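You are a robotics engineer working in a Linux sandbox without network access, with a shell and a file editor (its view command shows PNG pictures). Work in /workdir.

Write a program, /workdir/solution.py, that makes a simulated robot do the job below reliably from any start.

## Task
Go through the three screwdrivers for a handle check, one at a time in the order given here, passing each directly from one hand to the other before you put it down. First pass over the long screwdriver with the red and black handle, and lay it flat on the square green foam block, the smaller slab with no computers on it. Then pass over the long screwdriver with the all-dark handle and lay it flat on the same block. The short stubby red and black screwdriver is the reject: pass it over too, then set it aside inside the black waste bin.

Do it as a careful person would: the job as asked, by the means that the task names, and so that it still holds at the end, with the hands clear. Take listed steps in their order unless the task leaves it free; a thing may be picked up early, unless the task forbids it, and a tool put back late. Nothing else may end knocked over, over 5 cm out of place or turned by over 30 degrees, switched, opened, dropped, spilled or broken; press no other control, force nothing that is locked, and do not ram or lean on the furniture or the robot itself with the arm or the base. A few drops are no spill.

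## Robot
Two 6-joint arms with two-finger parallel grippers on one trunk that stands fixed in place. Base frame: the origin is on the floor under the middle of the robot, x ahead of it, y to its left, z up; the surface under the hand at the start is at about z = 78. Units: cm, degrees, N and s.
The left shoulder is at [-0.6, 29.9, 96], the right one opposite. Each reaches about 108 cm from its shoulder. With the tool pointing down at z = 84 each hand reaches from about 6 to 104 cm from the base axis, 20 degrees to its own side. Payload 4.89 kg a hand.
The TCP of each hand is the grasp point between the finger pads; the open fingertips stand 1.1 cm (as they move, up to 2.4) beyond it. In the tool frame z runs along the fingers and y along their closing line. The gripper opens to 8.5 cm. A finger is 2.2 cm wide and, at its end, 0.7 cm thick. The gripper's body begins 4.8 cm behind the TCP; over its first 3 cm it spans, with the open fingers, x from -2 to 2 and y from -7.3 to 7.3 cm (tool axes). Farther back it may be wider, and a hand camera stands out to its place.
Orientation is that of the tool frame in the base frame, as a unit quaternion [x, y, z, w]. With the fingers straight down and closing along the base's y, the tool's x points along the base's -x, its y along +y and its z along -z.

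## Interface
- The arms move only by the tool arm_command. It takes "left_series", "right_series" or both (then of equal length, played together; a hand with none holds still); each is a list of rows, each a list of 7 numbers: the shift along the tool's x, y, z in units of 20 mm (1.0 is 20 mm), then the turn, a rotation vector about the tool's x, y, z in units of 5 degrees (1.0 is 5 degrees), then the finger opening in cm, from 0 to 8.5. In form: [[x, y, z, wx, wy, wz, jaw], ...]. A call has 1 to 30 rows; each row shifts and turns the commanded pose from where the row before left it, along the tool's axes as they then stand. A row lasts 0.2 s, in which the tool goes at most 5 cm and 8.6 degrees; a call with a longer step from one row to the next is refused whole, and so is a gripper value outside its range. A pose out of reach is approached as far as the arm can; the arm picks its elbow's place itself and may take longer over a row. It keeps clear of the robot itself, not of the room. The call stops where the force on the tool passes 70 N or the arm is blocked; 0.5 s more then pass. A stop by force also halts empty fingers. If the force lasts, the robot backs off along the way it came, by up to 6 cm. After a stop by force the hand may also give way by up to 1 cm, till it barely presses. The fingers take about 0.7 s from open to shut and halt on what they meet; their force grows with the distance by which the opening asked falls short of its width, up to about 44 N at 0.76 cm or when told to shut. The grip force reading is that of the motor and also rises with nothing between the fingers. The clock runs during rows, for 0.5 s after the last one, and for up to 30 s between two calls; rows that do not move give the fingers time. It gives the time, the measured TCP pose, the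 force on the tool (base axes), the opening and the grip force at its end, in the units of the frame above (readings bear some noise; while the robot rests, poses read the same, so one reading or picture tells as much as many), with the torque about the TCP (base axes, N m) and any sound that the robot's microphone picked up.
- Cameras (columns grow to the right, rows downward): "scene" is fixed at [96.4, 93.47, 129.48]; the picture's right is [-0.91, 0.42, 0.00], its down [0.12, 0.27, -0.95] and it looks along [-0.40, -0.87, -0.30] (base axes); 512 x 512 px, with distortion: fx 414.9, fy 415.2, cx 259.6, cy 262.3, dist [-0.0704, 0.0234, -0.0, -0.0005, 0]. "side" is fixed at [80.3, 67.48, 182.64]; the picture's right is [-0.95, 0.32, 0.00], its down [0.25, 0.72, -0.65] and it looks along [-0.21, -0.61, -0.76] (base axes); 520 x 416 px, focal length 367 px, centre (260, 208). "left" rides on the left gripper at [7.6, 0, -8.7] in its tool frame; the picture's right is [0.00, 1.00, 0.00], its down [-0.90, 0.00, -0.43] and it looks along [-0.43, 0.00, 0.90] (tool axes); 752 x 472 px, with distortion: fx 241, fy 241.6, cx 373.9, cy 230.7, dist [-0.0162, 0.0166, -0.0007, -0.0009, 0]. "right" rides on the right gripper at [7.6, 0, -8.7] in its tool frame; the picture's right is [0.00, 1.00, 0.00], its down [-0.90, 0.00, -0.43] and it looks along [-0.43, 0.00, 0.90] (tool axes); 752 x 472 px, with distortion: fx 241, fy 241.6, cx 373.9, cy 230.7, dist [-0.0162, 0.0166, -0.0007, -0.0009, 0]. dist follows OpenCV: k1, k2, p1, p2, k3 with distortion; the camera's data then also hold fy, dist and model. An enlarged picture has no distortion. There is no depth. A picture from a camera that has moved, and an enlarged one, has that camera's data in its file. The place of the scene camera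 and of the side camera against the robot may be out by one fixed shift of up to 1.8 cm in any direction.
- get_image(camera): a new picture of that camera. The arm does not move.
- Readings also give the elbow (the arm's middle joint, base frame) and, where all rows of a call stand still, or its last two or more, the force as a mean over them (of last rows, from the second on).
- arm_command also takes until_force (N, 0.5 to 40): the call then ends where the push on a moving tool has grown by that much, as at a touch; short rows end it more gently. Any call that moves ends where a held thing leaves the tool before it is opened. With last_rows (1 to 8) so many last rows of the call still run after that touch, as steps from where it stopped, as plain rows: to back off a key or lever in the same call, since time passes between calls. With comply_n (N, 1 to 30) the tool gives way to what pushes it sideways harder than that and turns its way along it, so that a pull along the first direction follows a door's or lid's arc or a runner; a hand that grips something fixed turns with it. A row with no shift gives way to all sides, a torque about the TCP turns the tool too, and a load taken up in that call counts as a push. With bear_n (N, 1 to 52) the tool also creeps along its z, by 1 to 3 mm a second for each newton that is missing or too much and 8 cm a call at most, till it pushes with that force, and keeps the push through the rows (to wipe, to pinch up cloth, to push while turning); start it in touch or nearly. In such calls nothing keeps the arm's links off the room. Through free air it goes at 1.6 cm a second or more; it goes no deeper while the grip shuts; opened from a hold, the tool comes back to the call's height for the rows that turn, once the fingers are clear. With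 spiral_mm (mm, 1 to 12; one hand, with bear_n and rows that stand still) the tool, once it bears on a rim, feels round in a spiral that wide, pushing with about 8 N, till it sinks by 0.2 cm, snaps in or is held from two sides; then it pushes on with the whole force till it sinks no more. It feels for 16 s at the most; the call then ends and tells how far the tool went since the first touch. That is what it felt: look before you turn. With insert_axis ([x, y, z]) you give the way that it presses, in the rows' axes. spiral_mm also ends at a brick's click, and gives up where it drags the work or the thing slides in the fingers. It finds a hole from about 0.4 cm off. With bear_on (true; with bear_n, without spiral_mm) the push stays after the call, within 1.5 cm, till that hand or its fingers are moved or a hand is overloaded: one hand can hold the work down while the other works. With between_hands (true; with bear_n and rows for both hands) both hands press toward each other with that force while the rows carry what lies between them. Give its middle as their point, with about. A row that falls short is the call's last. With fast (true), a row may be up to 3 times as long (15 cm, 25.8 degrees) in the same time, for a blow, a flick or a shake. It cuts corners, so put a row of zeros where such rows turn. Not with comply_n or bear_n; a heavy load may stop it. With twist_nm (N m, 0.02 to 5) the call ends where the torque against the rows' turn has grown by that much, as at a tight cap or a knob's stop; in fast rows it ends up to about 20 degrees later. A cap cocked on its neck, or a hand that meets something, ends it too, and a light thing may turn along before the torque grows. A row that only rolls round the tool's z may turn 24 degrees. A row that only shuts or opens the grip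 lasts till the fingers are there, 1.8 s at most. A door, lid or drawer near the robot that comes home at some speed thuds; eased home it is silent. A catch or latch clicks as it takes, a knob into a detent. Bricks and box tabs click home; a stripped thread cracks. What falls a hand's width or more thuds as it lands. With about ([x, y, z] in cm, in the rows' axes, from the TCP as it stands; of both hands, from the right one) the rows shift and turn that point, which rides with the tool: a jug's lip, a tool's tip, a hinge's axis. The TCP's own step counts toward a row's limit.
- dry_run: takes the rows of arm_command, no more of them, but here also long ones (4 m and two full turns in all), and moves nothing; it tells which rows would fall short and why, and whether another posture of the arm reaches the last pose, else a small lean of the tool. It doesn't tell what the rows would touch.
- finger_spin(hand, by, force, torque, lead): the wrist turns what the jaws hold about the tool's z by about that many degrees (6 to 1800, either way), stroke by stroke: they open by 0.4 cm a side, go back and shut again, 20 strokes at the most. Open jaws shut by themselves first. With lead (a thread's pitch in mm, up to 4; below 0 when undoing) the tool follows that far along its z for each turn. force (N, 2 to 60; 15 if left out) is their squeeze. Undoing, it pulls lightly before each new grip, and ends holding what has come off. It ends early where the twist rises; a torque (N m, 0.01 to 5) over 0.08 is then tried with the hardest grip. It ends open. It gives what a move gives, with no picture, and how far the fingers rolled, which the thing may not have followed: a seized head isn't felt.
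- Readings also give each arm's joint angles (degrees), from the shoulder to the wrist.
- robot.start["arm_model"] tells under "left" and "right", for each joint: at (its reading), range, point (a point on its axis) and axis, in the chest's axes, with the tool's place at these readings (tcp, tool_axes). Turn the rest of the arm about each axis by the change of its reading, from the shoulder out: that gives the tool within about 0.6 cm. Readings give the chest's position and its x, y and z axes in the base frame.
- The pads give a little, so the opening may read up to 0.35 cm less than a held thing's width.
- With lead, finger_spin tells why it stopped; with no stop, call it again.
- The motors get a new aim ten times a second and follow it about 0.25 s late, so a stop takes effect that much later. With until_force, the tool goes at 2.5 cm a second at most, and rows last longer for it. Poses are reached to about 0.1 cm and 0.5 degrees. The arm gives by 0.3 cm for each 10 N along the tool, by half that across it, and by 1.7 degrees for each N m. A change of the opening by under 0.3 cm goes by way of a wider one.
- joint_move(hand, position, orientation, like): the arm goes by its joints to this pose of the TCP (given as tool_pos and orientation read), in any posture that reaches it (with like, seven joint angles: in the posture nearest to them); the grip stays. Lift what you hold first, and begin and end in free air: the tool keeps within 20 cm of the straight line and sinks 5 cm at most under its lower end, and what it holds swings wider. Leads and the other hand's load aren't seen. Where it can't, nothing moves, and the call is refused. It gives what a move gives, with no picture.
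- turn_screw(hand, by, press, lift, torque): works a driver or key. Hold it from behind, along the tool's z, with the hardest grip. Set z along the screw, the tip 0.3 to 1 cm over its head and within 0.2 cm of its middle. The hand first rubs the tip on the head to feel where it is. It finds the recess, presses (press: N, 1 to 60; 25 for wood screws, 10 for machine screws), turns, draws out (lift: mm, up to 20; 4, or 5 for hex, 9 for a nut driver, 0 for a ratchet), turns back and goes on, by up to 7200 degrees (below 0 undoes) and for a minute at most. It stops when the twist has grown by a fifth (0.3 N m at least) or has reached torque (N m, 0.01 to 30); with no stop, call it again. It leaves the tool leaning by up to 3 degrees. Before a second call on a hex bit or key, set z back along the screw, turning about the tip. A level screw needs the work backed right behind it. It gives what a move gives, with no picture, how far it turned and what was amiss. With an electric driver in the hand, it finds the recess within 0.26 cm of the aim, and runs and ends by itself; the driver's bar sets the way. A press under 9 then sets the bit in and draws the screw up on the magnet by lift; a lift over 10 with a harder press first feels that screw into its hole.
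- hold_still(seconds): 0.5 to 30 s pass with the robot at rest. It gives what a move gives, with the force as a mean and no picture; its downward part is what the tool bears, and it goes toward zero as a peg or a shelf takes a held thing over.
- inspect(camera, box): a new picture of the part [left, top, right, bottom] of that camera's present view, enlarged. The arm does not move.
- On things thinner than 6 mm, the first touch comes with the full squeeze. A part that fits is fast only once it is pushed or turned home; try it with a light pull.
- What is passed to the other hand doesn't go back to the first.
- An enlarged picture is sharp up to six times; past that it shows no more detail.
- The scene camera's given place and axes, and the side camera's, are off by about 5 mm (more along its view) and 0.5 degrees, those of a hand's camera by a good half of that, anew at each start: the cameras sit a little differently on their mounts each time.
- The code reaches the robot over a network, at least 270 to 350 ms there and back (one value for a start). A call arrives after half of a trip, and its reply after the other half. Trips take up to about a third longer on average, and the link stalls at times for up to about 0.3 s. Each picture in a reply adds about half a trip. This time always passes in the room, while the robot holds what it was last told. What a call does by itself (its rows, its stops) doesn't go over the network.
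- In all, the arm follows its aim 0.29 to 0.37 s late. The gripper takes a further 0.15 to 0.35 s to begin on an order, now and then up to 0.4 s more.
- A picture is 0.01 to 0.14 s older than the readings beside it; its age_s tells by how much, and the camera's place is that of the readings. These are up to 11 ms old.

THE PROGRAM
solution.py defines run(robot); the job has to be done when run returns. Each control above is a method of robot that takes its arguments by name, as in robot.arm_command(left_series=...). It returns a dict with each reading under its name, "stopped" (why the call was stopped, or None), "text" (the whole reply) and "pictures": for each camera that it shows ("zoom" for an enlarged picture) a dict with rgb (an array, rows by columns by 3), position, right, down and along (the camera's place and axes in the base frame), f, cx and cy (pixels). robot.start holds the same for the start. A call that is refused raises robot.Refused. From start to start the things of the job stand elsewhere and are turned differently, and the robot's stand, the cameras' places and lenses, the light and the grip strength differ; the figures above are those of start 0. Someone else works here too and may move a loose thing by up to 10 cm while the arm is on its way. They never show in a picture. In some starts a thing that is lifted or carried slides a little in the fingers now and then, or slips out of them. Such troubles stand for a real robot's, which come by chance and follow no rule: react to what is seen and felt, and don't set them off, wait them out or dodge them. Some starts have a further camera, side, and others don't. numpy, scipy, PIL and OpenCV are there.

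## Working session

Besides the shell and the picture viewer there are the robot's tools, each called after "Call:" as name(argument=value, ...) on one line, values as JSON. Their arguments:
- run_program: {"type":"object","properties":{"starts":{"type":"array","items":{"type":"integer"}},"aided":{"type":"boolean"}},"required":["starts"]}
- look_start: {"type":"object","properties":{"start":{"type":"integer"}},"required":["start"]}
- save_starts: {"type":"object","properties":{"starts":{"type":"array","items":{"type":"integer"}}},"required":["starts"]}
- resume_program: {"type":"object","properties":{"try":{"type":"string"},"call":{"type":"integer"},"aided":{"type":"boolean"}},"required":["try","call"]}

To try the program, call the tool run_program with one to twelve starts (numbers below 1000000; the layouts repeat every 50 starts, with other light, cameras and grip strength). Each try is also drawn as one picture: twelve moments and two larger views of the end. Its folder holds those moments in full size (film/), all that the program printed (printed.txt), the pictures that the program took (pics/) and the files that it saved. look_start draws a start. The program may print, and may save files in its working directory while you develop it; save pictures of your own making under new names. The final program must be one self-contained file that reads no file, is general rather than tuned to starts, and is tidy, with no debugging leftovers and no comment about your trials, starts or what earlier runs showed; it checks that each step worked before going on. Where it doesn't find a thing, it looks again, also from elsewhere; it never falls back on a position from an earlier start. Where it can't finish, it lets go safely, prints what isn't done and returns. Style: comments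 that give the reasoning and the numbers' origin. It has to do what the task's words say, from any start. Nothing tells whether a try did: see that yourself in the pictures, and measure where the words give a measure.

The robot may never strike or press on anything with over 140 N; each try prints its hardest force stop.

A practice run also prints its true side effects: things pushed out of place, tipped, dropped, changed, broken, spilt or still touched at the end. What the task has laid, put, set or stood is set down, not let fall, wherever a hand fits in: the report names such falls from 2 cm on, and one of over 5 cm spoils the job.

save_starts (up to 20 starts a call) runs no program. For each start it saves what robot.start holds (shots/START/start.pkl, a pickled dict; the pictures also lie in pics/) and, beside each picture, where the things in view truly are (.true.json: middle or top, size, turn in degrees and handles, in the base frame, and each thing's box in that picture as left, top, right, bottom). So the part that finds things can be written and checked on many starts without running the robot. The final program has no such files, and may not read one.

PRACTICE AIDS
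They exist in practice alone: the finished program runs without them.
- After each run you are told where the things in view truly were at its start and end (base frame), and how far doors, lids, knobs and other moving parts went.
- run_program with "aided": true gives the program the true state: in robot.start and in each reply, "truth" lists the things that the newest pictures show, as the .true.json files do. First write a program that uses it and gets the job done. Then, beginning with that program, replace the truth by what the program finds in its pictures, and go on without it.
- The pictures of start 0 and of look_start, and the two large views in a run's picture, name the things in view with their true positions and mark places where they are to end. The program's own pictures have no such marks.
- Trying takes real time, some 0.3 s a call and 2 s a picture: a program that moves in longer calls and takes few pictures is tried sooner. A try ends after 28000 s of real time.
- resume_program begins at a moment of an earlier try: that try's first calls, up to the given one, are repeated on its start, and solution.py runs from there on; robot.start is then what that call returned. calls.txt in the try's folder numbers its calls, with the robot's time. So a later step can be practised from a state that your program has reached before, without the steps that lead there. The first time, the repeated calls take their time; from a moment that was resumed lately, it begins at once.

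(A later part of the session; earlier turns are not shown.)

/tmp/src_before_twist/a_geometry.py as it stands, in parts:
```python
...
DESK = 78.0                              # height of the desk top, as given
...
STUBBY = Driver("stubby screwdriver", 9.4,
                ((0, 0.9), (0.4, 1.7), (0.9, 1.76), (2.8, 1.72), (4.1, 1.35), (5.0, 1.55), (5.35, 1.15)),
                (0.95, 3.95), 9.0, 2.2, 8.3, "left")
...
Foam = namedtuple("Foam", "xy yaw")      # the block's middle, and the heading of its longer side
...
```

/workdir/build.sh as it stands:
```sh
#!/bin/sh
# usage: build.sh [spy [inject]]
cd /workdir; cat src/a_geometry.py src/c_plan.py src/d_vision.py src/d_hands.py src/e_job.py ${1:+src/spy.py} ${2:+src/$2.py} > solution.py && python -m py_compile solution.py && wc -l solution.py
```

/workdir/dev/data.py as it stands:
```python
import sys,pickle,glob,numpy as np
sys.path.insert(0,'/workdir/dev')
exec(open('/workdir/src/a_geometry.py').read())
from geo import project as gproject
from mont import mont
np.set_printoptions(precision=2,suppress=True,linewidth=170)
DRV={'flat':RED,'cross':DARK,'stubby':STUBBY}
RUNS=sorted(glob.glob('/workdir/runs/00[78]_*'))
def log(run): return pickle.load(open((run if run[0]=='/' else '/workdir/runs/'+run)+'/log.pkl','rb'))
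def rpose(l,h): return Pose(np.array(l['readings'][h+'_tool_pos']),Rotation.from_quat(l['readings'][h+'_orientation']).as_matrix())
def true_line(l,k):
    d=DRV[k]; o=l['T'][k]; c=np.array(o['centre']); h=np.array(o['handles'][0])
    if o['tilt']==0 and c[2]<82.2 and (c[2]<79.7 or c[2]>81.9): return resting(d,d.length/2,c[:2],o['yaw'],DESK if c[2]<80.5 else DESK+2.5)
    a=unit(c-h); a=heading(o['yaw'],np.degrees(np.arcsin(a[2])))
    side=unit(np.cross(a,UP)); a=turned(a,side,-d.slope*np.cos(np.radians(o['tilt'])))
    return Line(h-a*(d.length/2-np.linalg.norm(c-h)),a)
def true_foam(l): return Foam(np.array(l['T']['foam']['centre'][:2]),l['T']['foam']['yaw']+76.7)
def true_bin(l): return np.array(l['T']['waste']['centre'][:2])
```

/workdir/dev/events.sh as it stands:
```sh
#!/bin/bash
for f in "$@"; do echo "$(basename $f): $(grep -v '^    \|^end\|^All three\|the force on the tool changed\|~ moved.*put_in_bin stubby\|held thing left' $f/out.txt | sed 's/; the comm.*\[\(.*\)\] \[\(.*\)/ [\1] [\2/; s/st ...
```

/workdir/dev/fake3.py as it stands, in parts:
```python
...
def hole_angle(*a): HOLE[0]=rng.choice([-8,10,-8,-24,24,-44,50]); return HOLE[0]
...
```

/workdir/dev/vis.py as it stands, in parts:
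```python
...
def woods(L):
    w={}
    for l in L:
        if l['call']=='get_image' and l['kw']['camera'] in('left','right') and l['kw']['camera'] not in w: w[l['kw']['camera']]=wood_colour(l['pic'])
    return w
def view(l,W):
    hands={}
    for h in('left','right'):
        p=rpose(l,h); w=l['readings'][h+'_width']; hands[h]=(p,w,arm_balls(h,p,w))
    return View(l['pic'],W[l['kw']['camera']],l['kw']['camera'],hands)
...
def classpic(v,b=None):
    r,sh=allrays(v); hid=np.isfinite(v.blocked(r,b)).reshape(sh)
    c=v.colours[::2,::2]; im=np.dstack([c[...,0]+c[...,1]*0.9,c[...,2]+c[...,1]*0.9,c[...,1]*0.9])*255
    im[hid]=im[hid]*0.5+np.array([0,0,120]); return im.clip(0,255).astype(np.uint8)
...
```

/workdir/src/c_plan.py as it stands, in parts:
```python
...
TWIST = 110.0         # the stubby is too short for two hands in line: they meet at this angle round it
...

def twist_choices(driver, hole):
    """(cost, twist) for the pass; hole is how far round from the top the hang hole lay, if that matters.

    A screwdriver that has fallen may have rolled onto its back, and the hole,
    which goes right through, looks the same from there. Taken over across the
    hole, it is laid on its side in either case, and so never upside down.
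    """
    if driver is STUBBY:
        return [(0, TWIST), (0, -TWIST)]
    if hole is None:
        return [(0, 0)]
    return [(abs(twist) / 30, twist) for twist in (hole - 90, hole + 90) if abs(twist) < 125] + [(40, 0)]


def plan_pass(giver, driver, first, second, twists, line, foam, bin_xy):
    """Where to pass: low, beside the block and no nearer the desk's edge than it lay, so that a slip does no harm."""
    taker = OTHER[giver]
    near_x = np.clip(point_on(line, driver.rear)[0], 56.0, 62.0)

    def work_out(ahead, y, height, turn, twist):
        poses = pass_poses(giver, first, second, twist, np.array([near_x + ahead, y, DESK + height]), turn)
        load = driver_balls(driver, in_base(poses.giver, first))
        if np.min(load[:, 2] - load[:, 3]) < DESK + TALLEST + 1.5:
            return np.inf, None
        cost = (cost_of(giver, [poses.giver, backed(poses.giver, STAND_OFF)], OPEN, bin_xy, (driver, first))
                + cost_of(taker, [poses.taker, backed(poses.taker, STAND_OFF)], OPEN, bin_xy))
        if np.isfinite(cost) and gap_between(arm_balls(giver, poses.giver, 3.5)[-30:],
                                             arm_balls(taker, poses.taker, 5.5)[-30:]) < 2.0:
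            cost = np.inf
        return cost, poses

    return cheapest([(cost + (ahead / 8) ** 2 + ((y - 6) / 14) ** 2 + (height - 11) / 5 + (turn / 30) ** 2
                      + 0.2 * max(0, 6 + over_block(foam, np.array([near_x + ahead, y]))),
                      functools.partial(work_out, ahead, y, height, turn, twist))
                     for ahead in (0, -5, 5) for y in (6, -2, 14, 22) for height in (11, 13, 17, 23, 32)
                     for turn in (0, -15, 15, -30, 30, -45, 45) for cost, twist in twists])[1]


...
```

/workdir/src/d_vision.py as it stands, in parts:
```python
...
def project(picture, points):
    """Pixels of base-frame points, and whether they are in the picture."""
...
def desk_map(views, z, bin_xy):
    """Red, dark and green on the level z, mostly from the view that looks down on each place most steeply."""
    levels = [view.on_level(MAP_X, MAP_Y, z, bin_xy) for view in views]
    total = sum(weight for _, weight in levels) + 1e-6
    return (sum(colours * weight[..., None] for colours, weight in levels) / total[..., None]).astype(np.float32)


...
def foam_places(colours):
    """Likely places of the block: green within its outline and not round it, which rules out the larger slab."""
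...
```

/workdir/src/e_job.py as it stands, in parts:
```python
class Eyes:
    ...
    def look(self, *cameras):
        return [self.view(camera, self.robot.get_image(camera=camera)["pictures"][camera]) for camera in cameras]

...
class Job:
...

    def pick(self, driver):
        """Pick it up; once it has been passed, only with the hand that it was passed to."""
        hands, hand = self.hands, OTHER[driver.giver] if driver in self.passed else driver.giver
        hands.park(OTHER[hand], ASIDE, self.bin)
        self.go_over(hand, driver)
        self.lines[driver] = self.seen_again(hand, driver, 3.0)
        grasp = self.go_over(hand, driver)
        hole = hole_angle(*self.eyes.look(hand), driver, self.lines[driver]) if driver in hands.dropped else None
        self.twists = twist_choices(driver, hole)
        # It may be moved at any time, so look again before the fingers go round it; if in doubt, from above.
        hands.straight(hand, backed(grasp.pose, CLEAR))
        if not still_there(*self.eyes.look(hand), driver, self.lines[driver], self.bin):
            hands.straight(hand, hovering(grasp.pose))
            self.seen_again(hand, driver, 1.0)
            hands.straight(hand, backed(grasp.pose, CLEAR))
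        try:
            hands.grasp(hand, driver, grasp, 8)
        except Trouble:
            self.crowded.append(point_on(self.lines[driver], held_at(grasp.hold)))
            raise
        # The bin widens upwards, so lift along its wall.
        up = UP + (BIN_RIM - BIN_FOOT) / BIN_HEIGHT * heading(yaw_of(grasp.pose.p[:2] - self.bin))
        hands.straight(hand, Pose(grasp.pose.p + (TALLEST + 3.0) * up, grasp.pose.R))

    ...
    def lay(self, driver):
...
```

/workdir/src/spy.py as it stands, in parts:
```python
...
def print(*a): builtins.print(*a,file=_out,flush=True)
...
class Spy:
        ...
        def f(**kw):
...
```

```bash
cd /workdir; dev/events.sh runs/019_start* | sed 's/STUBBY: fake put_in_bin|/fb|/g; s/: fake pass_over|/ fp|/g; s/: fake lay|/ fl|/g'; grep -h 'foam.* lay' runs/019_*/out.txt | head -20; for s in 119 124; do echo == $s; grep -v '^    bin\|^    foam' runs/019_start$s/out.txt | cut -c1-190 | head -42; done
```

```text
019_start119: RED: slip left hand|hole 8.0 tilt 157|RED fp|RED fp|RED fp|hole 10.0 tilt 157|RED fl|RED fl|RED fl| ~84 flat [49.1, 6.2, 78.7] 117.0 173|hole None tilt 173|fb|fb|fb| ~194 stubby [55.7, 3.1, 79.1] 74.0 141|fb|fb|fb|fb|fb|fb|Not done: STUBBY.|
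019_start124: RED fp|RED fp|RED fp|RED fl|RED fl|RED fl| ~99 cross [67.5, -40.2, 79.0] -109.0 137|doubt 100 pick cross|DARK: it isn't where it was seen|fb|fb|fb| ~180 stubby [56.4, 3.2, 79.3] 76.0 114|fb|fb|fb|fb|fb|fb| ~236 stubby [55.0, 2.6, 79.2] 95.0 131|Not done: STUBBY.|
019_start125: RED: slip left hand|hole 10.0 tilt 22|RED fp|RED fp|RED fp|hole 10.0 tilt 22|RED: slip left hand|hole -6.0 tilt 173|RED fl|RED fl|RED fl| ~99 flat [63.1, 6.2, 79.2] -27.0 101|hole None tilt 101|fb|fb|fb| ~211 stubby [56.6, 3.8, 79.1] 60.0 141|STUBBY: slip right hand|hole None tilt 166|
019_start126: RED: slip left hand|hole -10.0 tilt 0|RED: slip left hand|hole -8.0 tilt 0|RED: slip left hand|hole 10.0 tilt 22|RED fl|RED fl|RED fl|hole None tilt 101|STUBBY fp|STUBBY fp|STUBBY fp|fb|fb|fb| ~220 stubby [49.8, 6.2, 79.6] 128.0 22|
019_start127: RED fl|RED fl|RED fl| ~78 cross [57.7, -28.1, 79.5] -25.0 0|doubt 79 pick cross|DARK: it isn't where it was seen|STUBBY fp|STUBBY fp|STUBBY fp|fb|fb|fb| ~183 stubby [52.4, 8.4, 78.9] 165.0 166|
019_start128: RED fl|RED fl|RED fl|DARK fp|DARK fp|DARK fp|STUBBY: slip left hand|hole None tilt 78|STUBBY: slip left hand|hole None tilt 154|fb|fb|fb| ~208 stubby [53.2, 10.8, 79.8] 165.0 101|hole None tilt 101|
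019_start129: DARK fl|DARK fl|DARK fl|STUBBY fp|STUBBY fp|STUBBY fp|fb|fb|fb| ~166 stubby [52.4, 8.8, 79.0] 162.0 158|
019_start130: RED fl|RED fl|RED fl|no clear way for the right arm; looking from elsewhere|STUBBY: slip left hand|hole None tilt 0|STUBBY fp|STUBBY fp|STUBBY fp|hole None tilt 0|fb|fb|fb| ~185 stubby [55.8, 6.4, 79.3] -96.0 114|hole None tilt 114|
== 119
    cand 5 flat e1.08 0.85 0.72 sh 0.6 0.25 [ 0.1 -0.3 -0.  -0.7  0. ]
    fit 9 pick flat/seen_again m0.84 c0.89 [-0.8  0.3  0.1  0.2  0. ]
    took 15 left 3.34 s 2.2 axis [-0.91  0.    0.41]
long red and black screwdriver: it slipped out of the left hand
   ! 17 39.5 find flat/survey stopped in row 1 (left hand): the held thing left the tool; the comman 0.01 8.51 [66.47, 39.28, 90.32] [46.01, -43.96, 120.24]
    cand 23 flat e1.10 0.87 0.74 sh 0.6 0.08 [ 0.2 -0.2  0.2 -1.8 -1. ]
    fit 28 pick flat/seen_again m0.85 c0.89 [-0.7  0.4  0.2 -1.4 -1. ]
hole 8.0 tilt 157
    took 35 left 3.35 s 2.2 axis [-0.91  0.    0.41]
long red and black screwdriver: fake pass_over
long red and black screwdriver: fake pass_over
long red and black screwdriver: fake pass_over
   ! 41 101.1 set_down stopped in row 11 (left hand): the force on the tool changed by as muc 3.35 8.51 [66.09, 32.81, 80.93] [46.08, -44.02, 119.77]
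    letgo 43 left [65.99 32.78 80.96]
    cand 50 flat e1.10 0.88 0.73 0.65 sh 0.6 0.14 [ 0.3  0.   0.2 -1.3 -0.9]
    fit 54 pick flat/seen_again m0.84 c0.88 [-0.6  0.2  0.2 -0.9 -0.9]
hole 10.0 tilt 157
    took 61 left 3.38 s 2.1 axis [-0.85  0.    0.53]
    held 67 pass_over flat/check_hold m0.73 fit [-0.5  0.2  0.  -1.9 -0.9] plan [-0.8 -0.1  0.4 -2.8  0.2]
    took 71 right 2.99 s 6.7 axis [ 0.91  0.   -0.41]
    letgo 72 left [60.3   1.79 90.35]
    held 76 pass_over flat/check_hold m0.79 fit [-0.4  0.   0.2 -5.  -1.7] plan [-0.7 -0.   0.1 -3.3  0.4]
long red and black screwdriver: fake lay
long red and black screwdriver: fake lay
long red and black screwdriver: fake lay
   ! 81 205.1 set_down stopped in row 9 (right hand): the force on the tool changed by as muc 8.52 2.99 [45.94, 43.97, 119.93] [53.07, 4.02, 81.77]
    letgo 83 right [53.07  4.01 81.79]
   ~ moved 84  flat [49.8, 6.8, 79.7] 126.0 -> [49.1, 6.2, 78.7] 117.0 173
    cand 90 flat e1.07 0.85 0.72 sh 0.6 0.14 [ 0.4 -0.   0.1 -0.4 -0.2]
    fit 94 pick flat/seen_again m0.81 c0.85 [-0.4  0.4  0.2 -0.6 -0.2]
hole None tilt 173
   ! 100 246.3 pick flat stopped in row 12 (right hand): the force on the tool changed by as mu 8.52 5.15 [46.0, 43.98, 119.85] [51.36, 0.96, 81.05]
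    took 101 right 3.34 s 5.4 axis [1.   0.   0.07]
    block 105 m0.82 [0.51 0.31] 0.3
   ! 107 262.3 lay flat stopped in row 10 (right hand): the force on the tool changed by as mu 8.52 3.34 [46.0, 43.98, 119.85] [70.34, 13.94, 83.57]
    letgo 109 right [70.34 13.94 83.59]
    cand 117 flat e1.04 0.71 0.68 0.82 sh 0.13 0.57 [ 0.2 -0.4  0.1  0.  -0.4]
    cand 120 cross e1.08 0.77 0.86 sh 0.11 0.52 [-0.7  0.6 -0.  -2.8  0. ]
    fit 124 pick cross/seen_again m0.90 c0.93 [-0.5  0.4 -0.  -0.3  0. ]
    took 129 right 3.36 s 6.8 axis [ 0.91  0.   -0.41]
    held 136 pass_over cross/check_hold m0.78 fit [-0.4  0.1  0.1  4.9 -2.5] plan [-0.7  0.1  0.1  4.9 -0.2]
    took 140 left 3.34 s 2.2 axis [-0.85  0.    0.53]
== 124
    cand 5 flat e1.05 0.88 0.72 sh 0.35 0.05 [-0.5  0.1  0.  -0.2  0. ]
    fit 9 pick flat/seen_again m0.87 c0.92 [-0.6  0.   0.  -0.5 -0. ]
    took 14 left 3.38 s 2.2 axis [-0.91  0.    0.41]
long red and black screwdriver: fake pass_over
long red and black screwdriver: fake pass_over
long red and black screwdriver: fake pass_over
   ! 20 50.4 set_down stopped in row 12 (left hand): the force on the tool changed by as muc 3.38 8.52 [50.14, 45.53, 80.93] [45.87, -44.05, 119.97]
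    letgo 22 left [50.14 45.53 80.93]
    cand 29 flat e1.07 0.88 0.72 sh 0.39 0.05 [-0.5  0.1  0.  -0.1 -0. ]
    fit 33 pick flat/seen_again m0.87 c0.92 [-0.6  0.   0.  -0.6 -0. ]
    took 38 left 3.35 s 2.2 axis [-0.91  0.    0.41]
    held 43 pass_over flat/check_hold m0.82 fit [-0.2  0.  -0.1 -1.9  0.1] plan [-0.7  0.   0.2 -1.9 -0.7]
    took 47 right 3.3 s 6.7 axis [ 0.85  0.   -0.53]
    letgo 48 left [56.07 10.98 89.44]
    held 52 pass_over flat/check_hold m0.83 fit [-0.4 -0.1 -0.2 -1.5 -0.4] plan [-0.7 -0.1  0.4 -1.5  0.4]
long red and black screwdriver: fake lay
long red and black screwdriver: fake lay
long red and black screwdriver: fake lay
   ! 57 141.6 set_down stopped in row 10 (right hand): the force on the tool changed by as mu 8.5 3.2 [45.82, 43.98, 119.88] [60.66, 9.83, 81.9]
    letgo 59 right [60.66  9.83 81.9 ]
    cand 66 flat e1.12 0.89 0.71 sh 0.58 0.07 [-0.5  0.1  0.  -0.5  0. ]
    fit 70 pick flat/seen_again m0.88 c0.92 [-0.3 -0.1  0.  -0.8  0. ]
    took 75 right 3.37 s 5.2 axis [0.88 0.   0.47]
    block 79 m0.88 [0.22 0.04] 0.9
   ! 81 207.3 lay flat stopped in row 15 (right hand): the force on the tool changed by as mu 8.5 3.37 [46.14, 43.98, 120.05] [82.19, 2.33, 83.14]
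    letgo 83 right [82.2   2.33 83.16]
    cand 90 flat e1.13 0.9 0.73 0.65 sh 0.56 0.17 [-0.2 -0.1  0.1  1.   0. ]
    cand 93 cross e1.06 0.89 0.82 sh 0.35 0.19 [-0.1 -0.1  0.   0.2  0. ]
    fit 97 pick cross/seen_again m0.81 c0.94 [0.2 0.  0.  1.2 0. ]
   ~ moved 99 pick cross cross [62.5, -41.0, 79.5] -107.0 -> [67.5, -40.2, 79.0] -109.0 137
doubt 100 pick cross
    fit 102 pick cross/seen_again m0.00 c0.00 [-10.9  -5.4   0.8   3.3   0.2]
long dark screwdriver: it isn't where it was seen
    cand 108 cross e1.05 0.9 0.8 sh 0.32 0.17 [-0.   0.1 -0.1  2.7  0.2]
    fit 112 pick cross/seen_again m0.82 c0.94 [ 0.1 -0.2 -0.1  3.6  0.2]
    took 117 right 3.28 s 6.8 axis [ 0.91  0.   -0.41]
    held 123 pass_over cross/check_hold m0.81 fit [-0.3  0.1  0.   3.  -2.6] plan [ 0.1  0.1 -0.1  3.   0.2]
    took 127 left 3.34 s 2.2 axis [-0.85  0.    0.53]
    letgo 128 right [61.86  0.93 90.03]
    held 132 pass_over cross/check_hold m0.82 fit [-0.2 -0.2  0.   2.7  1.1] plan [ 0.1 -0.1 -0.   2.7  1.4]
    block 136 m0.87 [-0.12  0.01] 0.3
   ! 138 344.7 lay cross stopped in row 16 (left hand): the force on the tool changed by as muc 3.34 8.5 [77.57, -3.19, 82.82] [51.92, -22.07, 121.85]
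```

```bash
cd /workdir; python - <<'EOF'
def sub(path, old, new):
    s=open(path).read(); assert s.count(old)==1,(path,old,s.count(old)); open(path,'w').write(s.replace(old,new))
P='src/c_plan.py'; J='src/e_job.py'
s=open(P).read(); a=s.index('def twist_choices'); b=s.index('def plan_pass'); open(P,'w').write(s[:a]+s[b:])
sub(P,'''    """Where to pass: low, beside the block and no nearer the desk's edge than it lay, so that a slip does no harm."""
''','''    """Where to pass: low, beside the block and well in from the desk's edge, so that a slip does no harm.

    twists: (cost, twist) to choose from.
    """
''')
sub(J,'''        hole = hole_angle(*self.eyes.look(hand), driver, self.lines[driver]) if driver in hands.dropped else None
        self.twists = twist_choices(driver, hole)
''','''        self.twists = self.choose_twists(hand, driver)
''')
sub(J,'''    def pick(self, driver):''','''    def choose_twists(self, hand, driver):
        """(cost, twist) for the pass, from a look at how the screwdriver lies.

        A long one is laid the same way up as it lay. But if it has fallen or been
        rolled, it may be upside down, and its hang hole, which goes right through,
        doesn't tell. Taken over across the hole, it is laid on its side either way.
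        """
        if driver is STUBBY:
            return [(0, TWIST), (0, -TWIST)]
        hole = hole_angle(*self.eyes.look(hand), driver, self.lines[driver])
        if hole is None or (abs(hole) < 25 and driver not in self.hands.dropped):
            return [(0, 0)]
        return [(abs(twist) / 30, twist) for twist in (hole - 90, hole + 90) if abs(twist) < 125] + [(40, 0)]

    def pick(self, driver):''')
EOF
cat > src/doubt.py <<'EOF'

_fb=fit_block
def fit_block(views,*a):
    import sys
    r=_fb(views,*a); names=[]; f=sys._getframe()
    while f: names.append(f.f_code.co_name); f=f.f_back
    return r._replace(match=0.5) if 'lay' in names and 'locate_block' not in names else r
EOF
./build.sh spy doubt
```

```text
1623 solution.py
```

Call:
run_program(starts=[131,132,134,135,136,137,138,139], aided=true)

```text
start 131: the program ran to its end; ended at 599 s after 250 calls; force stops 0; side effects: none; picture: runs/020_start131/film.png
truly, at the start (base frame, cm): flat screwdriver middle [57.0, 44.9, 79.5], turned 33.0 degrees; foam block middle [84.6, 2.6, 79.2], turned -163.0 degrees; cross screwdriver middle [55.1, -35.2, 79.5], turned 134.0 degrees; stubby screwdriver middle [46.4, -13.1, 79.6], turned 150.0 degrees; waste bin middle [83.8, -34.0, 91.5], turned -174.0 degrees
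truly, at the end (base frame, cm): flat screwdriver middle [81.7, 3.2, 81.7], turned 89.0 degrees; foam block middle [84.6, 2.6, 79.2], turned -163.0 degrees; cross screwdriver middle [55.1, -35.2, 79.5], turned 134.0 degrees; stubby screwdriver middle [46.4, -13.1, 79.6], turned 150.0 degrees; waste bin middle [83.8, -34.0, 91.5], turned -174.0 degrees; network cable middle [50.3, 19.6, 78.3]
truly, parts that move: yellow cable a-end plug latch turns from 0 (shut) to 4 (open) degrees: -0 at the start, -0 to -0 on the way, -0 at the end; yellow cable b-end plug latch turns from 0 (shut) to 4 (open) degrees: -0 at the start, -0 to -0 on the way, -0 at the end; charge level button slides from 0 (shut) to 1 (open) mm: -0 at the start, -0 to -0 on the way, -0 at the end; node 1 power button slides from 0 (shut) to 1 (open) mm: -0 at the start, -0 to -0 on the way, -0 at the end

start 132: the program ran to its end; ended at 476 s after 193 calls; force stops 0; side effects: none; picture: runs/020_start132/film.png
truly, at the start (base frame, cm): flat screwdriver middle [58.8, 34.2, 79.5], turned 103.0 degrees; foam block middle [62.9, 10.5, 79.2], turned 177.0 degrees; cross screwdriver middle [53.3, -24.8, 79.5], turned -171.0 degrees; stubby screwdriver middle [46.6, -5.2, 79.6], turned 47.0 degrees; waste bin middle [79.2, -26.5, 91.5], turned -102.0 degrees
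truly, at the end (base frame, cm): flat screwdriver middle [60.0, 13.0, 82.0], turned 73.0 degrees; foam block middle [63.0, 10.6, 79.2], turned 177.0 degrees; cross screwdriver middle [48.1, -11.0, 79.5], turned -173.0 degrees; stubby screwdriver middle [46.6, -5.2, 79.6], turned 47.0 degrees; waste bin middle [79.2, -26.5, 91.5], turned -102.0 degrees; network cable middle [45.3, 19.6, 78.3]
truly, parts that move: yellow cable a-end plug latch turns from 0 (shut) to 4 (open) degrees: -0 at the start, -0 to -0 on the way, -0 at the end; node 1 power button slides from 0 (shut) to 1 (open) mm: -0 at the start, -0 to -0 on the way, -0 at the end; yellow cable b-end plug latch turns from 0 (shut) to 4 (open) degrees: -0 at the start, -0 to -0 on the way, -0 at the end; charge level button slides from 0 (shut) to 1 (open) mm: -0 at the start, -0 to -0 on the way, -0 at the end

start 134: the program ran to its end; ended at 498 s after 196 calls; force stops 0; side effects: none; picture: runs/020_start134/film.png
truly, at the start (base frame, cm): flat screwdriver middle [57.8, 34.1, 79.5], turned 94.0 degrees; foam block middle [69.9, 8.3, 79.2], turned 93.0 degrees; cross screwdriver middle [53.0, -27.0, 79.5], turned 90.0 degrees; stubby screwdriver middle [43.9, -22.6, 79.6], turned -168.0 degrees; waste bin middle [74.5, -25.1, 91.5], turned 47.0 degrees
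truly, at the end (base frame, cm): flat screwdriver middle [69.1, 12.3, 81.7], turned 166.0 degrees; foam block middle [69.8, 8.3, 79.2], turned 93.0 degrees; cross screwdriver middle [67.0, 5.6, 81.7], turned 168.0 degrees; stubby screwdriver middle [69.8, -27.6, 81.3], turned -136.0 degrees; waste bin middle [74.5, -25.1, 91.5], turned 47.0 degrees; network cable middle [45.3, 19.6, 78.3]
truly, parts that move: yellow cable a-end plug latch turns from 0 (shut) to 4 (open) degrees: -0 at the start, -0 to -0 on the way, -0 at the end; node 1 power button slides from 0 (shut) to 1 (open) mm: -0 at the start, -0 to -0 on the way, -0 at the end; yellow cable b-end plug latch turns from 0 (shut) to 4 (open) degrees: -0 at the start, -0 to -0 on the way, -0 at the end; charge level button slides from 0 (shut) to 1 (open) mm: -0 at the start, -0 to -0 on the way, -0 at the end; monitor power button slides from 0 (shut) to 2 (open) mm: -0 at the start, -0 to -0 on the way, -0 at the end

start 135: the program ran to its end; ended at 422 s after 159 calls; force stops 0; side effects: none; picture: runs/020_start135/film.png
truly, at the start (base frame, cm): flat screwdriver middle [68.0, 36.0, 79.5], turned 90.0 degrees; foam block middle [77.7, 3.3, 79.2], turned -22.0 degrees; cross screwdriver middle [61.0, -26.2, 79.5], turned -167.0 degrees; stubby screwdriver middle [56.5, -6.7, 79.6], turned 6.0 degrees; waste bin middle [87.0, -32.5, 91.5], turned -8.0 degrees
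truly, at the end (base frame, cm): flat screwdriver middle [74.0, 4.0, 81.8], turned -123.0 degrees; foam block middle [77.8, 3.4, 79.2], turned -22.0 degrees; cross screwdriver middle [80.6, 2.2, 82.0], turned 54.0 degrees; stubby screwdriver middle [82.1, -34.9, 81.5], turned -137.0 degrees; waste bin middle [87.0, -32.5, 91.5], turned -8.0 degrees; network cable middle [55.3, 14.6, 78.3]
truly, parts that move: node 1 power button slides from 0 (shut) to 1 (open) mm: -0 at the start, -0 to -0 on the way, -0 at the end; yellow cable a-end plug latch turns from 0 (shut) to 4 (open) degrees: -0 at the start, -0 to -0 on the way, -0 at the end; yellow cable b-end plug latch turns from 0 (shut) to 4 (open) degrees: -0 at the start, -0 to -0 on the way, -0 at the end; node 1 cooling fan turns from 0 (shut) to 360 (open) degrees: -0 at the start, -0 to -0 on the way, -0 at the end; charge level button slides from 0 (shut) to 1 (open) mm: -0 at the start, -0 to -0 on the way, -0 at the end; monitor power button slides from 0 (shut) to 2 (open) mm: -0 at the start, -0 to -0 on the way, -0 at the end

start 136: the program ran to its end; ended at 384 s after 141 calls; force stops 0; side effects: none; picture: runs/020_start136/film.png
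truly, at the start (base frame, cm): flat screwdriver middle [63.0, 36.0, 79.5], turned 90.0 degrees; foam block middle [70.3, 4.7, 79.2], turned -93.0 degrees; cross screwdriver middle [55.7, -33.9, 79.5], turned -86.0 degrees; stubby screwdriver middle [45.7, -7.3, 79.6], turned 2.0 degrees; waste bin middle [78.8, -29.0, 91.5], turned -147.0 degrees
truly, at the end (base frame, cm): flat screwdriver middle [70.1, 7.9, 82.0], turned 164.0 degrees; foam block middle [70.3, 4.7, 79.2], turned -93.0 degrees; cross screwdriver middle [67.9, 1.5, 82.0], turned 166.0 degrees; stubby screwdriver middle [73.9, -32.0, 81.6], turned -135.0 degrees; waste bin middle [78.8, -29.0, 91.5], turned -147.0 degrees; network cable middle [50.3, 14.6, 78.3]
truly, parts that move: yellow cable a-end plug latch turns from 0 (shut) to 4 (open) degrees: -0 at the start, -0 to -0 on the way, -0 at the end; node 1 power button slides from 0 (shut) to 1 (open) mm: -0 at the start, -0 to -0 on the way, -0 at the end; yellow cable b-end plug latch turns from 0 (shut) to 4 (open) degrees: -0 at the start, -0 to -0 on the way, -0 at the end; node 1 cooling fan turns from 0 (shut) to 360 (open) degrees: -0 at the start, -0 to -0 on the way, -0 at the end; charge level button slides from 0 (shut) to 1 (open) mm: -0 at the start, -0 to -0 on the way, -0 at the end

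start 137: the program ran to its end; ended at 431 s after 161 calls; force stops 0; side effects: none; picture: runs/020_start137/film.png
truly, at the start (base frame, cm): flat screwdriver middle [63.0, 36.0, 79.5], turned 90.0 degrees; foam block middle [74.7, 9.4, 79.2], turned 75.0 degrees; cross screwdriver middle [58.0, -32.0, 79.5], turned 90.0 degrees; stubby screwdriver middle [50.2, -21.6, 79.6], turned 65.0 degrees; waste bin middle [76.5, -29.5, 91.5], turned -92.0 degrees
truly, at the end (base frame, cm): flat screwdriver middle [75.1, 12.5, 82.0], turned 153.0 degrees; foam block middle [74.6, 9.6, 79.2], turned 75.0 degrees; cross screwdriver middle [70.1, 7.5, 82.0], turned 151.0 degrees; stubby screwdriver middle [73.3, -32.9, 79.3], turned -146.0 degrees; waste bin middle [76.5, -29.5, 91.5], turned -92.0 degrees; network cable middle [50.3, 14.6, 78.3]
truly, parts that move: yellow cable a-end plug latch turns from 0 (shut) to 4 (open) degrees: -0 at the start, -0 to -0 on the way, -0 at the end; node 1 power button slides from 0 (shut) to 1 (open) mm: -0 at the start, -0 to -0 on the way, -0 at the end; yellow cable b-end plug latch turns from 0 (shut) to 4 (open) degrees: -0 at the start, -0 to -0 on the way, -0 at the end; node 1 cooling fan turns from 0 (shut) to 360 (open) degrees: -0 at the start, -0 to -0 on the way, -0 at the end; charge level button slides from 0 (shut) to 1 (open) mm: -0 at the start, -0 to -0 on the way, -0 at the end

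start 138: the program ran to its end; ended at 404 s after 147 calls; force stops 0; side effects: none; picture: runs/020_start138/film.png
truly, at the start (base frame, cm): flat screwdriver middle [58.3, 35.4, 79.5], turned -148.0 degrees; foam block middle [76.1, -5.5, 79.2], turned 17.0 degrees; cross screwdriver middle [60.3, -43.5, 79.5], turned -51.0 degrees; stubby screwdriver middle [53.5, -15.1, 79.6], turned -77.0 degrees; waste bin middle [83.9, -37.7, 91.5], turned -172.0 degrees
truly, at the end (base frame, cm): flat screwdriver middle [78.9, -4.6, 82.0], turned 94.0 degrees; foam block middle [76.1, -5.5, 79.2], turned 17.0 degrees; cross screwdriver middle [72.0, -4.7, 82.0], turned 95.0 degrees; stubby screwdriver middle [78.4, -38.8, 81.7], turned -154.0 degrees; waste bin middle [83.9, -37.7, 91.5], turned -172.0 degrees
truly, parts that move: power strip switch turns from -11 (shut) to 11 (open) degrees: -11 at the start, -11 to -11 on the way, -11 at the end; node 1 cooling fan turns from 0 (shut) to 360 (open) degrees: -0 at the start, -0 to -0 on the way, -0 at the end; yellow cable a-end plug latch turns from 0 (shut) to 4 (open) degrees: -0 at the start, -0 to -0 on the way, -0 at the end; node 1 power button slides from 0 (shut) to 1 (open) mm: -0 at the start, -0 to -0 on the way, -0 at the end; charge level button slides from 0 (shut) to 1 (open) mm: -0 at the start, -0 to -0 on the way, -0 at the end; yellow cable b-end plug latch turns from 0 (shut) to 4 (open) degrees: -0 at the start, -0 to -0 on the way, -0 at the end; monitor power button slides from 0 (shut) to 2 (open) mm: -0 at the start, -0 to -0 on the way, -0 at the end

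start 139: the program ran to its end; ended at 391 s after 150 calls; force stops 0; side effects: none; picture: runs/020_start139/film.png
truly, at the start (base frame, cm): flat screwdriver middle [54.3, 41.0, 79.5], turned 174.0 degrees; foam block middle [82.6, 3.9, 79.2], turned -12.0 degrees; cross screwdriver middle [59.0, -31.9, 79.5], turned -94.0 degrees; stubby screwdriver middle [50.4, -20.6, 79.6], turned -77.0 degrees; waste bin middle [81.9, -28.5, 91.5], turned 141.0 degrees
truly, at the end (base frame, cm): flat screwdriver middle [82.4, 7.5, 82.0], turned 153.0 degrees; foam block middle [82.5, 3.8, 79.2], turned -12.0 degrees; cross screwdriver middle [80.0, 0.9, 82.0], turned 154.0 degrees; stubby screwdriver middle [76.7, -31.1, 81.7], turned -141.0 degrees; waste bin middle [81.9, -28.5, 91.5], turned 141.0 degrees; network cable middle [50.3, 19.6, 78.3]
truly, parts that move: node 1 cooling fan turns from 0 (shut) to 360 (open) degrees: -0 at the start, -0 to -0 on the way, -0 at the end; yellow cable b-end plug latch turns from 0 (shut) to 4 (open) degrees: -0 at the start, -0 to -0 on the way, -0 at the end; yellow cable a-end plug latch turns from 0 (shut) to 4 (open) degrees: -0 at the start, -0 to -0 on the way, -0 at the end; charge level button slides from 0 (shut) to 1 (open) mm: -0 at the start, -0 to -0 on the way, -0 at the end; monitor power button slides from 0 (shut) to 2 (open) mm: -0 at the start, -0 to -0 on the way, -0 at the end
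```

```bash
cd /workdir; dev/events.sh runs/020_start*; grep -h 'foam.* lay' runs/020_*/out.txt | head -20; for s in 131 132; do echo == $s; cat runs/020_start$s/out.txt | cut -c1-190 | head -60; done
```

```text
020_start131: the foam block isn't to be seen; looking from elsewhere|the foam block isn't to be seen; looking from elsewhere|the foam block isn't to be seen; looking from elsewhere|RED: it isn't to be seen|the foam block isn't to be seen; looking from elsewhere|the foam block isn't to be seen; looking from elsewhere|the foam block isn't to be seen; looking from elsewhere|RED: it isn't to be seen|the foam block isn't to be seen; looking from elsewhere|the foam block isn't to be seen; looking from elsewhere|the foam block isn't to be seen; looking from elsewhere|RED: it isn't to be seen|hole -10.0 tilt 0|RED: slip left hand|the foam block isn't to be seen; looking from elsewhere|the foam block isn't to be seen; looking from elsewhere|the foam block isn't to be seen; looking from elsewhere|RED: it isn't to be seen|the foam block isn't to be seen; looking from elsewhere|the foam block isn't to be seen; looking from elsewhere|the foam block isn't to be seen; looking from elsewhere|RED: it isn't to be seen|the foam block isn't to be seen; looking from elsewhere|the foam block isn't to be seen; looking from elsewhere|hole 8.0 tilt 22|RED: the foam block isn't to be seen|RED: the foam block isn't to be seen|RED: the foam block isn't to be seen|hole -66.0 tilt 101|RED: slip right hand|the foam block isn't to be seen; looking from elsewhere|the foam block isn't to be seen; looking from elsewhere|the foam block isn't to be seen; looking from elsewhere|hole None tilt 101|Not done: RED, DARK, STUBBY.|
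020_start132: hole -10.0 tilt 0|hole -6.0 tilt 0|DARK: the foam block isn't to be seen|DARK: the foam block isn't to be seen|DARK: the foam block isn't to be seen|hole -8.0 tilt 0|DARK: the foam block isn't to be seen|DARK: the foam block isn't to be seen|DARK: the foam block isn't to be seen|hole -8.0 tilt 0|DARK: the foam block isn't to be seen|DARK: the foam block isn't to be seen|DARK: the foam block isn't to be seen|Not done: DARK, STUBBY.|
020_start134: hole -10.0 tilt 0|RED: slip left hand|hole 10.0 tilt 22|hole -22.0 tilt 0|DARK: slip right hand|hole -16.0 tilt 0|DARK: slip right hand|hole 6.0 tilt 22|
020_start135: hole -10.0 tilt 0|RED: slip left hand|hole -10.0 tilt 0|hole -4.0 tilt 0|
020_start136: hole -10.0 tilt 0|hole -4.0 tilt 0|
020_start137: hole -10.0 tilt 0|hole -18.0 tilt 0| ~58 cross [51.1, -36.8, 79.5] 94.0 0|doubt 59 pick cross|DARK: it isn't where it was seen|hole -14.0 tilt 0|
020_start138: hole -8.0 tilt 0|RED: the foam block isn't to be seen|hole -10.0 tilt 0|
020_start139: hole -6.0 tilt 0|hole -4.0 tilt 0|
    foam 242 lay flat [-0.94 -0.26] -7.1
    foam 38 lay flat [0.11 0.  ] 0.1
    foam 54 lay flat [-0.57 -0.02] 0.5
    foam 137 lay cross [ 0.54 -0.21] -2.8
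    foam 54 lay flat [-0.65  0.54] 0.6
    foam 99 lay cross [-0.31 -0.27] -0.7
    foam 35 lay flat [0.41 0.04] 0.4
    foam 81 lay cross [-0.17 -0.15] -0.8
    foam 36 lay flat [-0.39 -0.22] 0.0
    foam 99 lay cross [-0.77 -0.01] -1.1
    foam 40 lay flat [-0.27  0.51] 0.7
    foam 86 lay cross [-0.28 -0.69] 0.1
    foam 35 lay flat [-0.35 -0.06] -0.3
    foam 91 lay cross [-0.26 -0.02] -0.1
== 131
    bin 4 [-0.4   0.33]
the foam block isn't to be seen; looking from elsewhere
    bin 8 [ 0.17 -0.58]
the foam block isn't to be seen; looking from elsewhere
    bin 12 [-0.71  0.3 ]
the foam block isn't to be seen; looking from elsewhere
    bin 16 [-0.24  0.17]
    foam 16 find flat/survey [-0.   -0.39] -0.7
    cand 17 flat e0.45 0.32 0.27 sh 0.15 0.36 [  2.8 -86.2  -0.1  36.3   0. ]
    cand 18 flat e0.63 0.7 0.63 sh 0.6 0.0 [-0.1  0.3  0.  -1.7  0. ]
    cand 19 flat e0.64 0.42 0.46 sh 0.18 0.37 [-35.9 -74.1  -0.1 100.    0.1]
    cand 20 flat e0.62 0.39 0.43 sh 0.22 0.37 [  15.3  -72.6   -0.1 -120.5    0. ]
long red and black screwdriver: it isn't to be seen
    bin 24 [-0.42  0.26]
the foam block isn't to be seen; looking from elsewhere
    bin 28 [ 0.22 -0.58]
the foam block isn't to be seen; looking from elsewhere
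    bin 32 [-0.7   0.31]
the foam block isn't to be seen; looking from elsewhere
    bin 36 [-0.25  0.2 ]
    foam 36 find flat/survey [-0.01 -0.39] -0.8
    cand 37 flat e0.45 0.35 0.3 sh 0.16 0.31 [  2.9 -86.2  -0.1  36.5   0. ]
    cand 38 flat e0.68 0.78 0.69 sh 0.59 0.0 [-0.1  0.2  0.  -0.6  0. ]
    cand 39 flat e0.65 0.42 0.46 sh 0.17 0.36 [-35.9 -74.1  -0.1  99.4   0.1]
    cand 40 flat e0.60 0.39 0.44 sh 0.21 0.33 [  15.3  -72.5   -0.1 -120.4    0. ]
long red and black screwdriver: it isn't to be seen
    bin 44 [-0.31  0.31]
the foam block isn't to be seen; looking from elsewhere
    bin 48 [ 0.22 -0.61]
the foam block isn't to be seen; looking from elsewhere
    bin 52 [-0.72  0.32]
the foam block isn't to be seen; looking from elsewhere
    bin 56 [-0.27  0.21]
    foam 56 find flat/survey [-0.01 -0.35] -0.8
    cand 57 flat e0.69 0.8 0.72 sh 0.58 0.0 [-0.1  0.2 -0.   0.2  0. ]
    cand 58 flat e0.45 0.35 0.29 sh 0.16 0.31 [  2.8 -86.2  -0.1  36.6   0. ]
    cand 59 flat e0.64 0.46 0.42 sh 0.37 0.18 [-35.9 -74.1  -0.1 100.    0.1]
    cand 60 flat e0.60 0.39 0.44 sh 0.23 0.32 [  15.3  -72.6   -0.1 -120.5    0. ]
long red and black screwdriver: it isn't to be seen
    bin 64 [-0.48  0.33]
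    foam 64 find flat/survey [-0.15 -0.64] -1.4
    cand 65 flat e1.04 0.81 0.65 sh 0.54 0.19 [-0.2  0.3 -0.  -0.4  0. ]
    fit 69 pick flat/seen_again m0.85 c0.89 [-0.5  0.4  0.  -0.6 -0. ]
hole -10.0 tilt 0
    took 76 left 3.36 s 2.1 axis [-0.85  0.    0.53]
   ! 77 170.7 pick flat stopped in row 8 (left hand): the held thing left the tool; the comman 0.0 8.52 [48.47, 40.9, 90.19] [46.02, -44.06, 120.16]
long red and black screwdriver: it slipped out of the left hand
    bin 83 [-0.51  0.33]
the foam block isn't to be seen; looking from elsewhere
    bin 87 [ 0.27 -0.51]
the foam block isn't to be seen; looking from elsewhere
    bin 91 [-0.68  0.32]
the foam block isn't to be seen; looking from elsewhere
    bin 95 [-0.25  0.19]
    foam 95 find flat/survey [ 0.   -0.37] -0.7
    cand 96 flat e0.45 0.34 0.29 sh 0.15 0.31 [  6.5 -86.7   0.1  38.2  -0.3]
    cand 97 flat e0.65 0.42 0.46 sh 0.17 0.37 [-32.7 -76.1   0.1 101.4  -0.2]
    cand 98 flat e0.62 0.79 0.72 sh 0.58 0.0 [-0.1  0.1  0.2  1.7 -0.2]
    cand 99 flat e0.58 0.38 0.43 sh 0.29 0.3 [  18.7  -72.9    0.1 -117.2   -0.2]
long red and black screwdriver: it isn't to be seen
== 132
    bin 4 [0.21 0.32]
    foam 4 find flat/survey [-0.08  0.2 ] 0.5
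    cand 5 flat e1.08 0.85 0.7 0.63 sh 0.6 0.13 [-0.4  0.2  0.  -1.3  0. ]
    fit 9 pick flat/seen_again m0.82 c0.86 [-0.5  0.1  0.  -0.2  0. ]
hole -10.0 tilt 0
    took 15 left 3.35 s 2.1 axis [-0.85  0.    0.53]
    held 21 pass_over flat/check_hold m0.78 fit [-0.5  0.  -0.   0.2 -0.8] plan [-0.6  0.   0.1  0.2  0.2]
    took 25 right 3.31 s 6.7 axis [ 0.91  0.   -0.41]
    letgo 26 left [60.79  3.1  90.28]
    held 30 pass_over flat/check_hold m0.73 fit [-0.5 -0.   0.2  0.2 -0.9] plan [-0.4 -0.   0.2  0.2  0.9]
    block 35 m0.50 [ 0.44 -0.44] -1.7
    block 38 m0.93 [ 0.19 -0.2 ] -0.4
    block 38 m0.73 [ 1.02 -0.79] 84.8
    foam 38 lay flat [0.11 0.  ] 0.1
   ! 42 107.3 lay flat stopped in row 15 (right hand): the force on the tool changed by as mu 8.54 3.31 [52.01, 22.05, 122.12] [58.93, 9.28, 82.81]
    letgo 44 right [58.93  9.28 82.76]
    bin 51 [0.17 0.35]
    foam 51 find flat/survey [-0.09  0.17] 0.5
    cand 52 flat e1.06 0.84 0.72 0.65 sh 0.6 0.13 [-0.2 -0.1  0.  -0.1  0. ]
    bin 54 [0.13 0.35]
    foam 54 find cross/survey [-0.09  0.17] 0.5
    cand 55 cross e1.12 0.9 0.81 sh 0.6 0.14 [ 0.1 -0.3  0.  -0.1  0. ]
    fit 59 pick cross/seen_again m0.82 c0.95 [ 0.2 -0.2  0.   2.   0. ]
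hole -6.0 tilt 0
    took 65 right 3.09 s 6.8 axis [ 0.91  0.   -0.41]
    held 70 pass_over cross/check_hold m0.81 fit [-0.4  0.   0.3  1.1 -3.8] plan [ 0.   0.   0.2  1.1 -0.2]
    took 74 left 3.27 s 2.2 axis [-0.85  0.    0.53]
    letgo 75 right [55.92 -7.08 90.17]
    held 79 pass_over cross/check_hold m0.81 fit [-0.3 -0.   0.2  1.  -1.5] plan [-0.  -0.   0.1  1.1  0.9]
    block 83 m0.50 [-0.13 -0.37] 1.7
    block 85 m0.48 [24.92 31.11] 91.9
    block 85 m0.44 [27.04 31.71] 201.1
long dark screwdriver: the foam block isn't to be seen
    block 88 m0.50 [-0.11 -0.36] 1.5
    block 90 m0.49 [25.19 31.12] 91.3
    block 90 m0.45 [27.29 31.87] 197.7
long dark screwdriver: the foam block isn't to be seen
    block 94 m0.50 [-0.15 -0.45] 2.4
    block 97 m0.43 [22.17 31.4 ] 97.8
    block 97 m0.42 [26.18 31.36] 211.2
long dark screwdriver: the foam block isn't to be seen
   ! 101 256.7 set_down stopped in row 12 (left hand): the force on the tool changed by as muc 3.23 8.51 [56.38, -9.93, 80.69] [46.01, -43.94, 120.15]
    letgo 103 left [56.37 -9.94 80.69]
    bin 109 [0.17 0.32]
    foam 109 find cross/survey [-0.08  0.17] 0.5
    cand 110 cross e1.13 0.91 0.81 sh 0.52 0.07 [ 0.  -0.3  0.  -1.   0. ]
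    fit 114 pick cross/seen_again m0.86 c0.89 [-0.1  0.2  0.  -1.   0. ]
hole -8.0 tilt 0
    took 121 left 3.37 s 5.2 axis [1.   0.   0.07]
    block 125 m0.50 [ 0.15 -0.33] -1.5
    block 128 m0.36 [-10.7   13.02] 38.4
    block 128 m0.38 [-9.8  12.76] 133.5
long dark screwdriver: the foam block isn't to be seen
    block 131 m0.50 [ 0.08 -0.29] -1.0
    block 133 m0.38 [-6.28 11.4 ] 112.0
    block 133 m0.36 [-8.99 13.4 ] 209.3
long dark screwdriver: the foam block isn't to be seen
    block 137 m0.50 [ 0.12 -0.33] -1.6
    block 140 m0.38 [-6.02 11.2 ] 110.1
    block 140 m0.39 [-7.45 12.39] 199.3
```

```bash
cd /workdir/dev; cat > t_131.py <<'EOF'
from vis import *
from PIL import Image
L=log('/workdir/runs/020_start131'); W=woods(L); print(W)
vs=[view(l,W) for l in L[:2]]; T=L[1]['T']; b=np.array(T['waste']['centre'][:2])
top=np.hstack([v.picture['rgb'] for v in vs]); bot=np.hstack([cv2.resize(classpic(v,b),(752,472)) for v in vs])
Image.fromarray(np.vstack([top,bot])).save('m.png')
F=Foam(np.array(T['foam']['centre'][:2]),T['foam']['yaw']+76.7)
print(foam_places(desk_map(vs,DESK+2.5,b)),F,fit_block(vs,*F,b))
for v in vs:
    x,y=np.meshgrid(np.arange(-6,6.,0.5),np.arange(-6,6.,0.5)); px=project(v.picture,np.dstack([x+F.xy[0],y+F.xy[1],x*0+80.5]))[0].astype(int)
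    t=v.tones[px[...,1],px[...,0]].reshape(-1,3); print(np.percentile(t,[5,50,95],axis=0).T.round(2),np.percentile(t[:,1]-t[:,2]/2,[5,50,95]).round(2),np.median(v.picture['rgb'][px[...,1],px[...,0]].reshape(-1,3),axis=0))
EOF
python t_131.py
```

```text
{'left': array([5.33, 0.22, 0.42], dtype=float32), 'right': array([5.03, 0.3 , 0.43], dtype=float32)}
[(np.float32(0.542551), array([82.8,  1.2]), 100), (np.float32(0.46676537), array([48., 54.]), 100)] Foam(xy=array([84.6,  2.6]), yaw=-86.3) Fit(found=Foam(xy=array([84.38,  1.68]), yaw=np.float64(-88.17491960986058)), match=np.float64(0.5891379547555532), cover=np.float64(0.6010850169443729))
[[ 0.23  0.23  0.23]
 [-0.22 -0.22 -0.22]
 [-0.34 -0.28 -0.1 ]] [-0.17 -0.08 -0.05] [255. 255. 219.]
[[ 0.29  0.45  0.49]
 [-0.28 -0.27 -0.27]
 [-0.11 -0.09 -0.07]] [-0.24 -0.23 -0.22] [238. 233. 164.]
```

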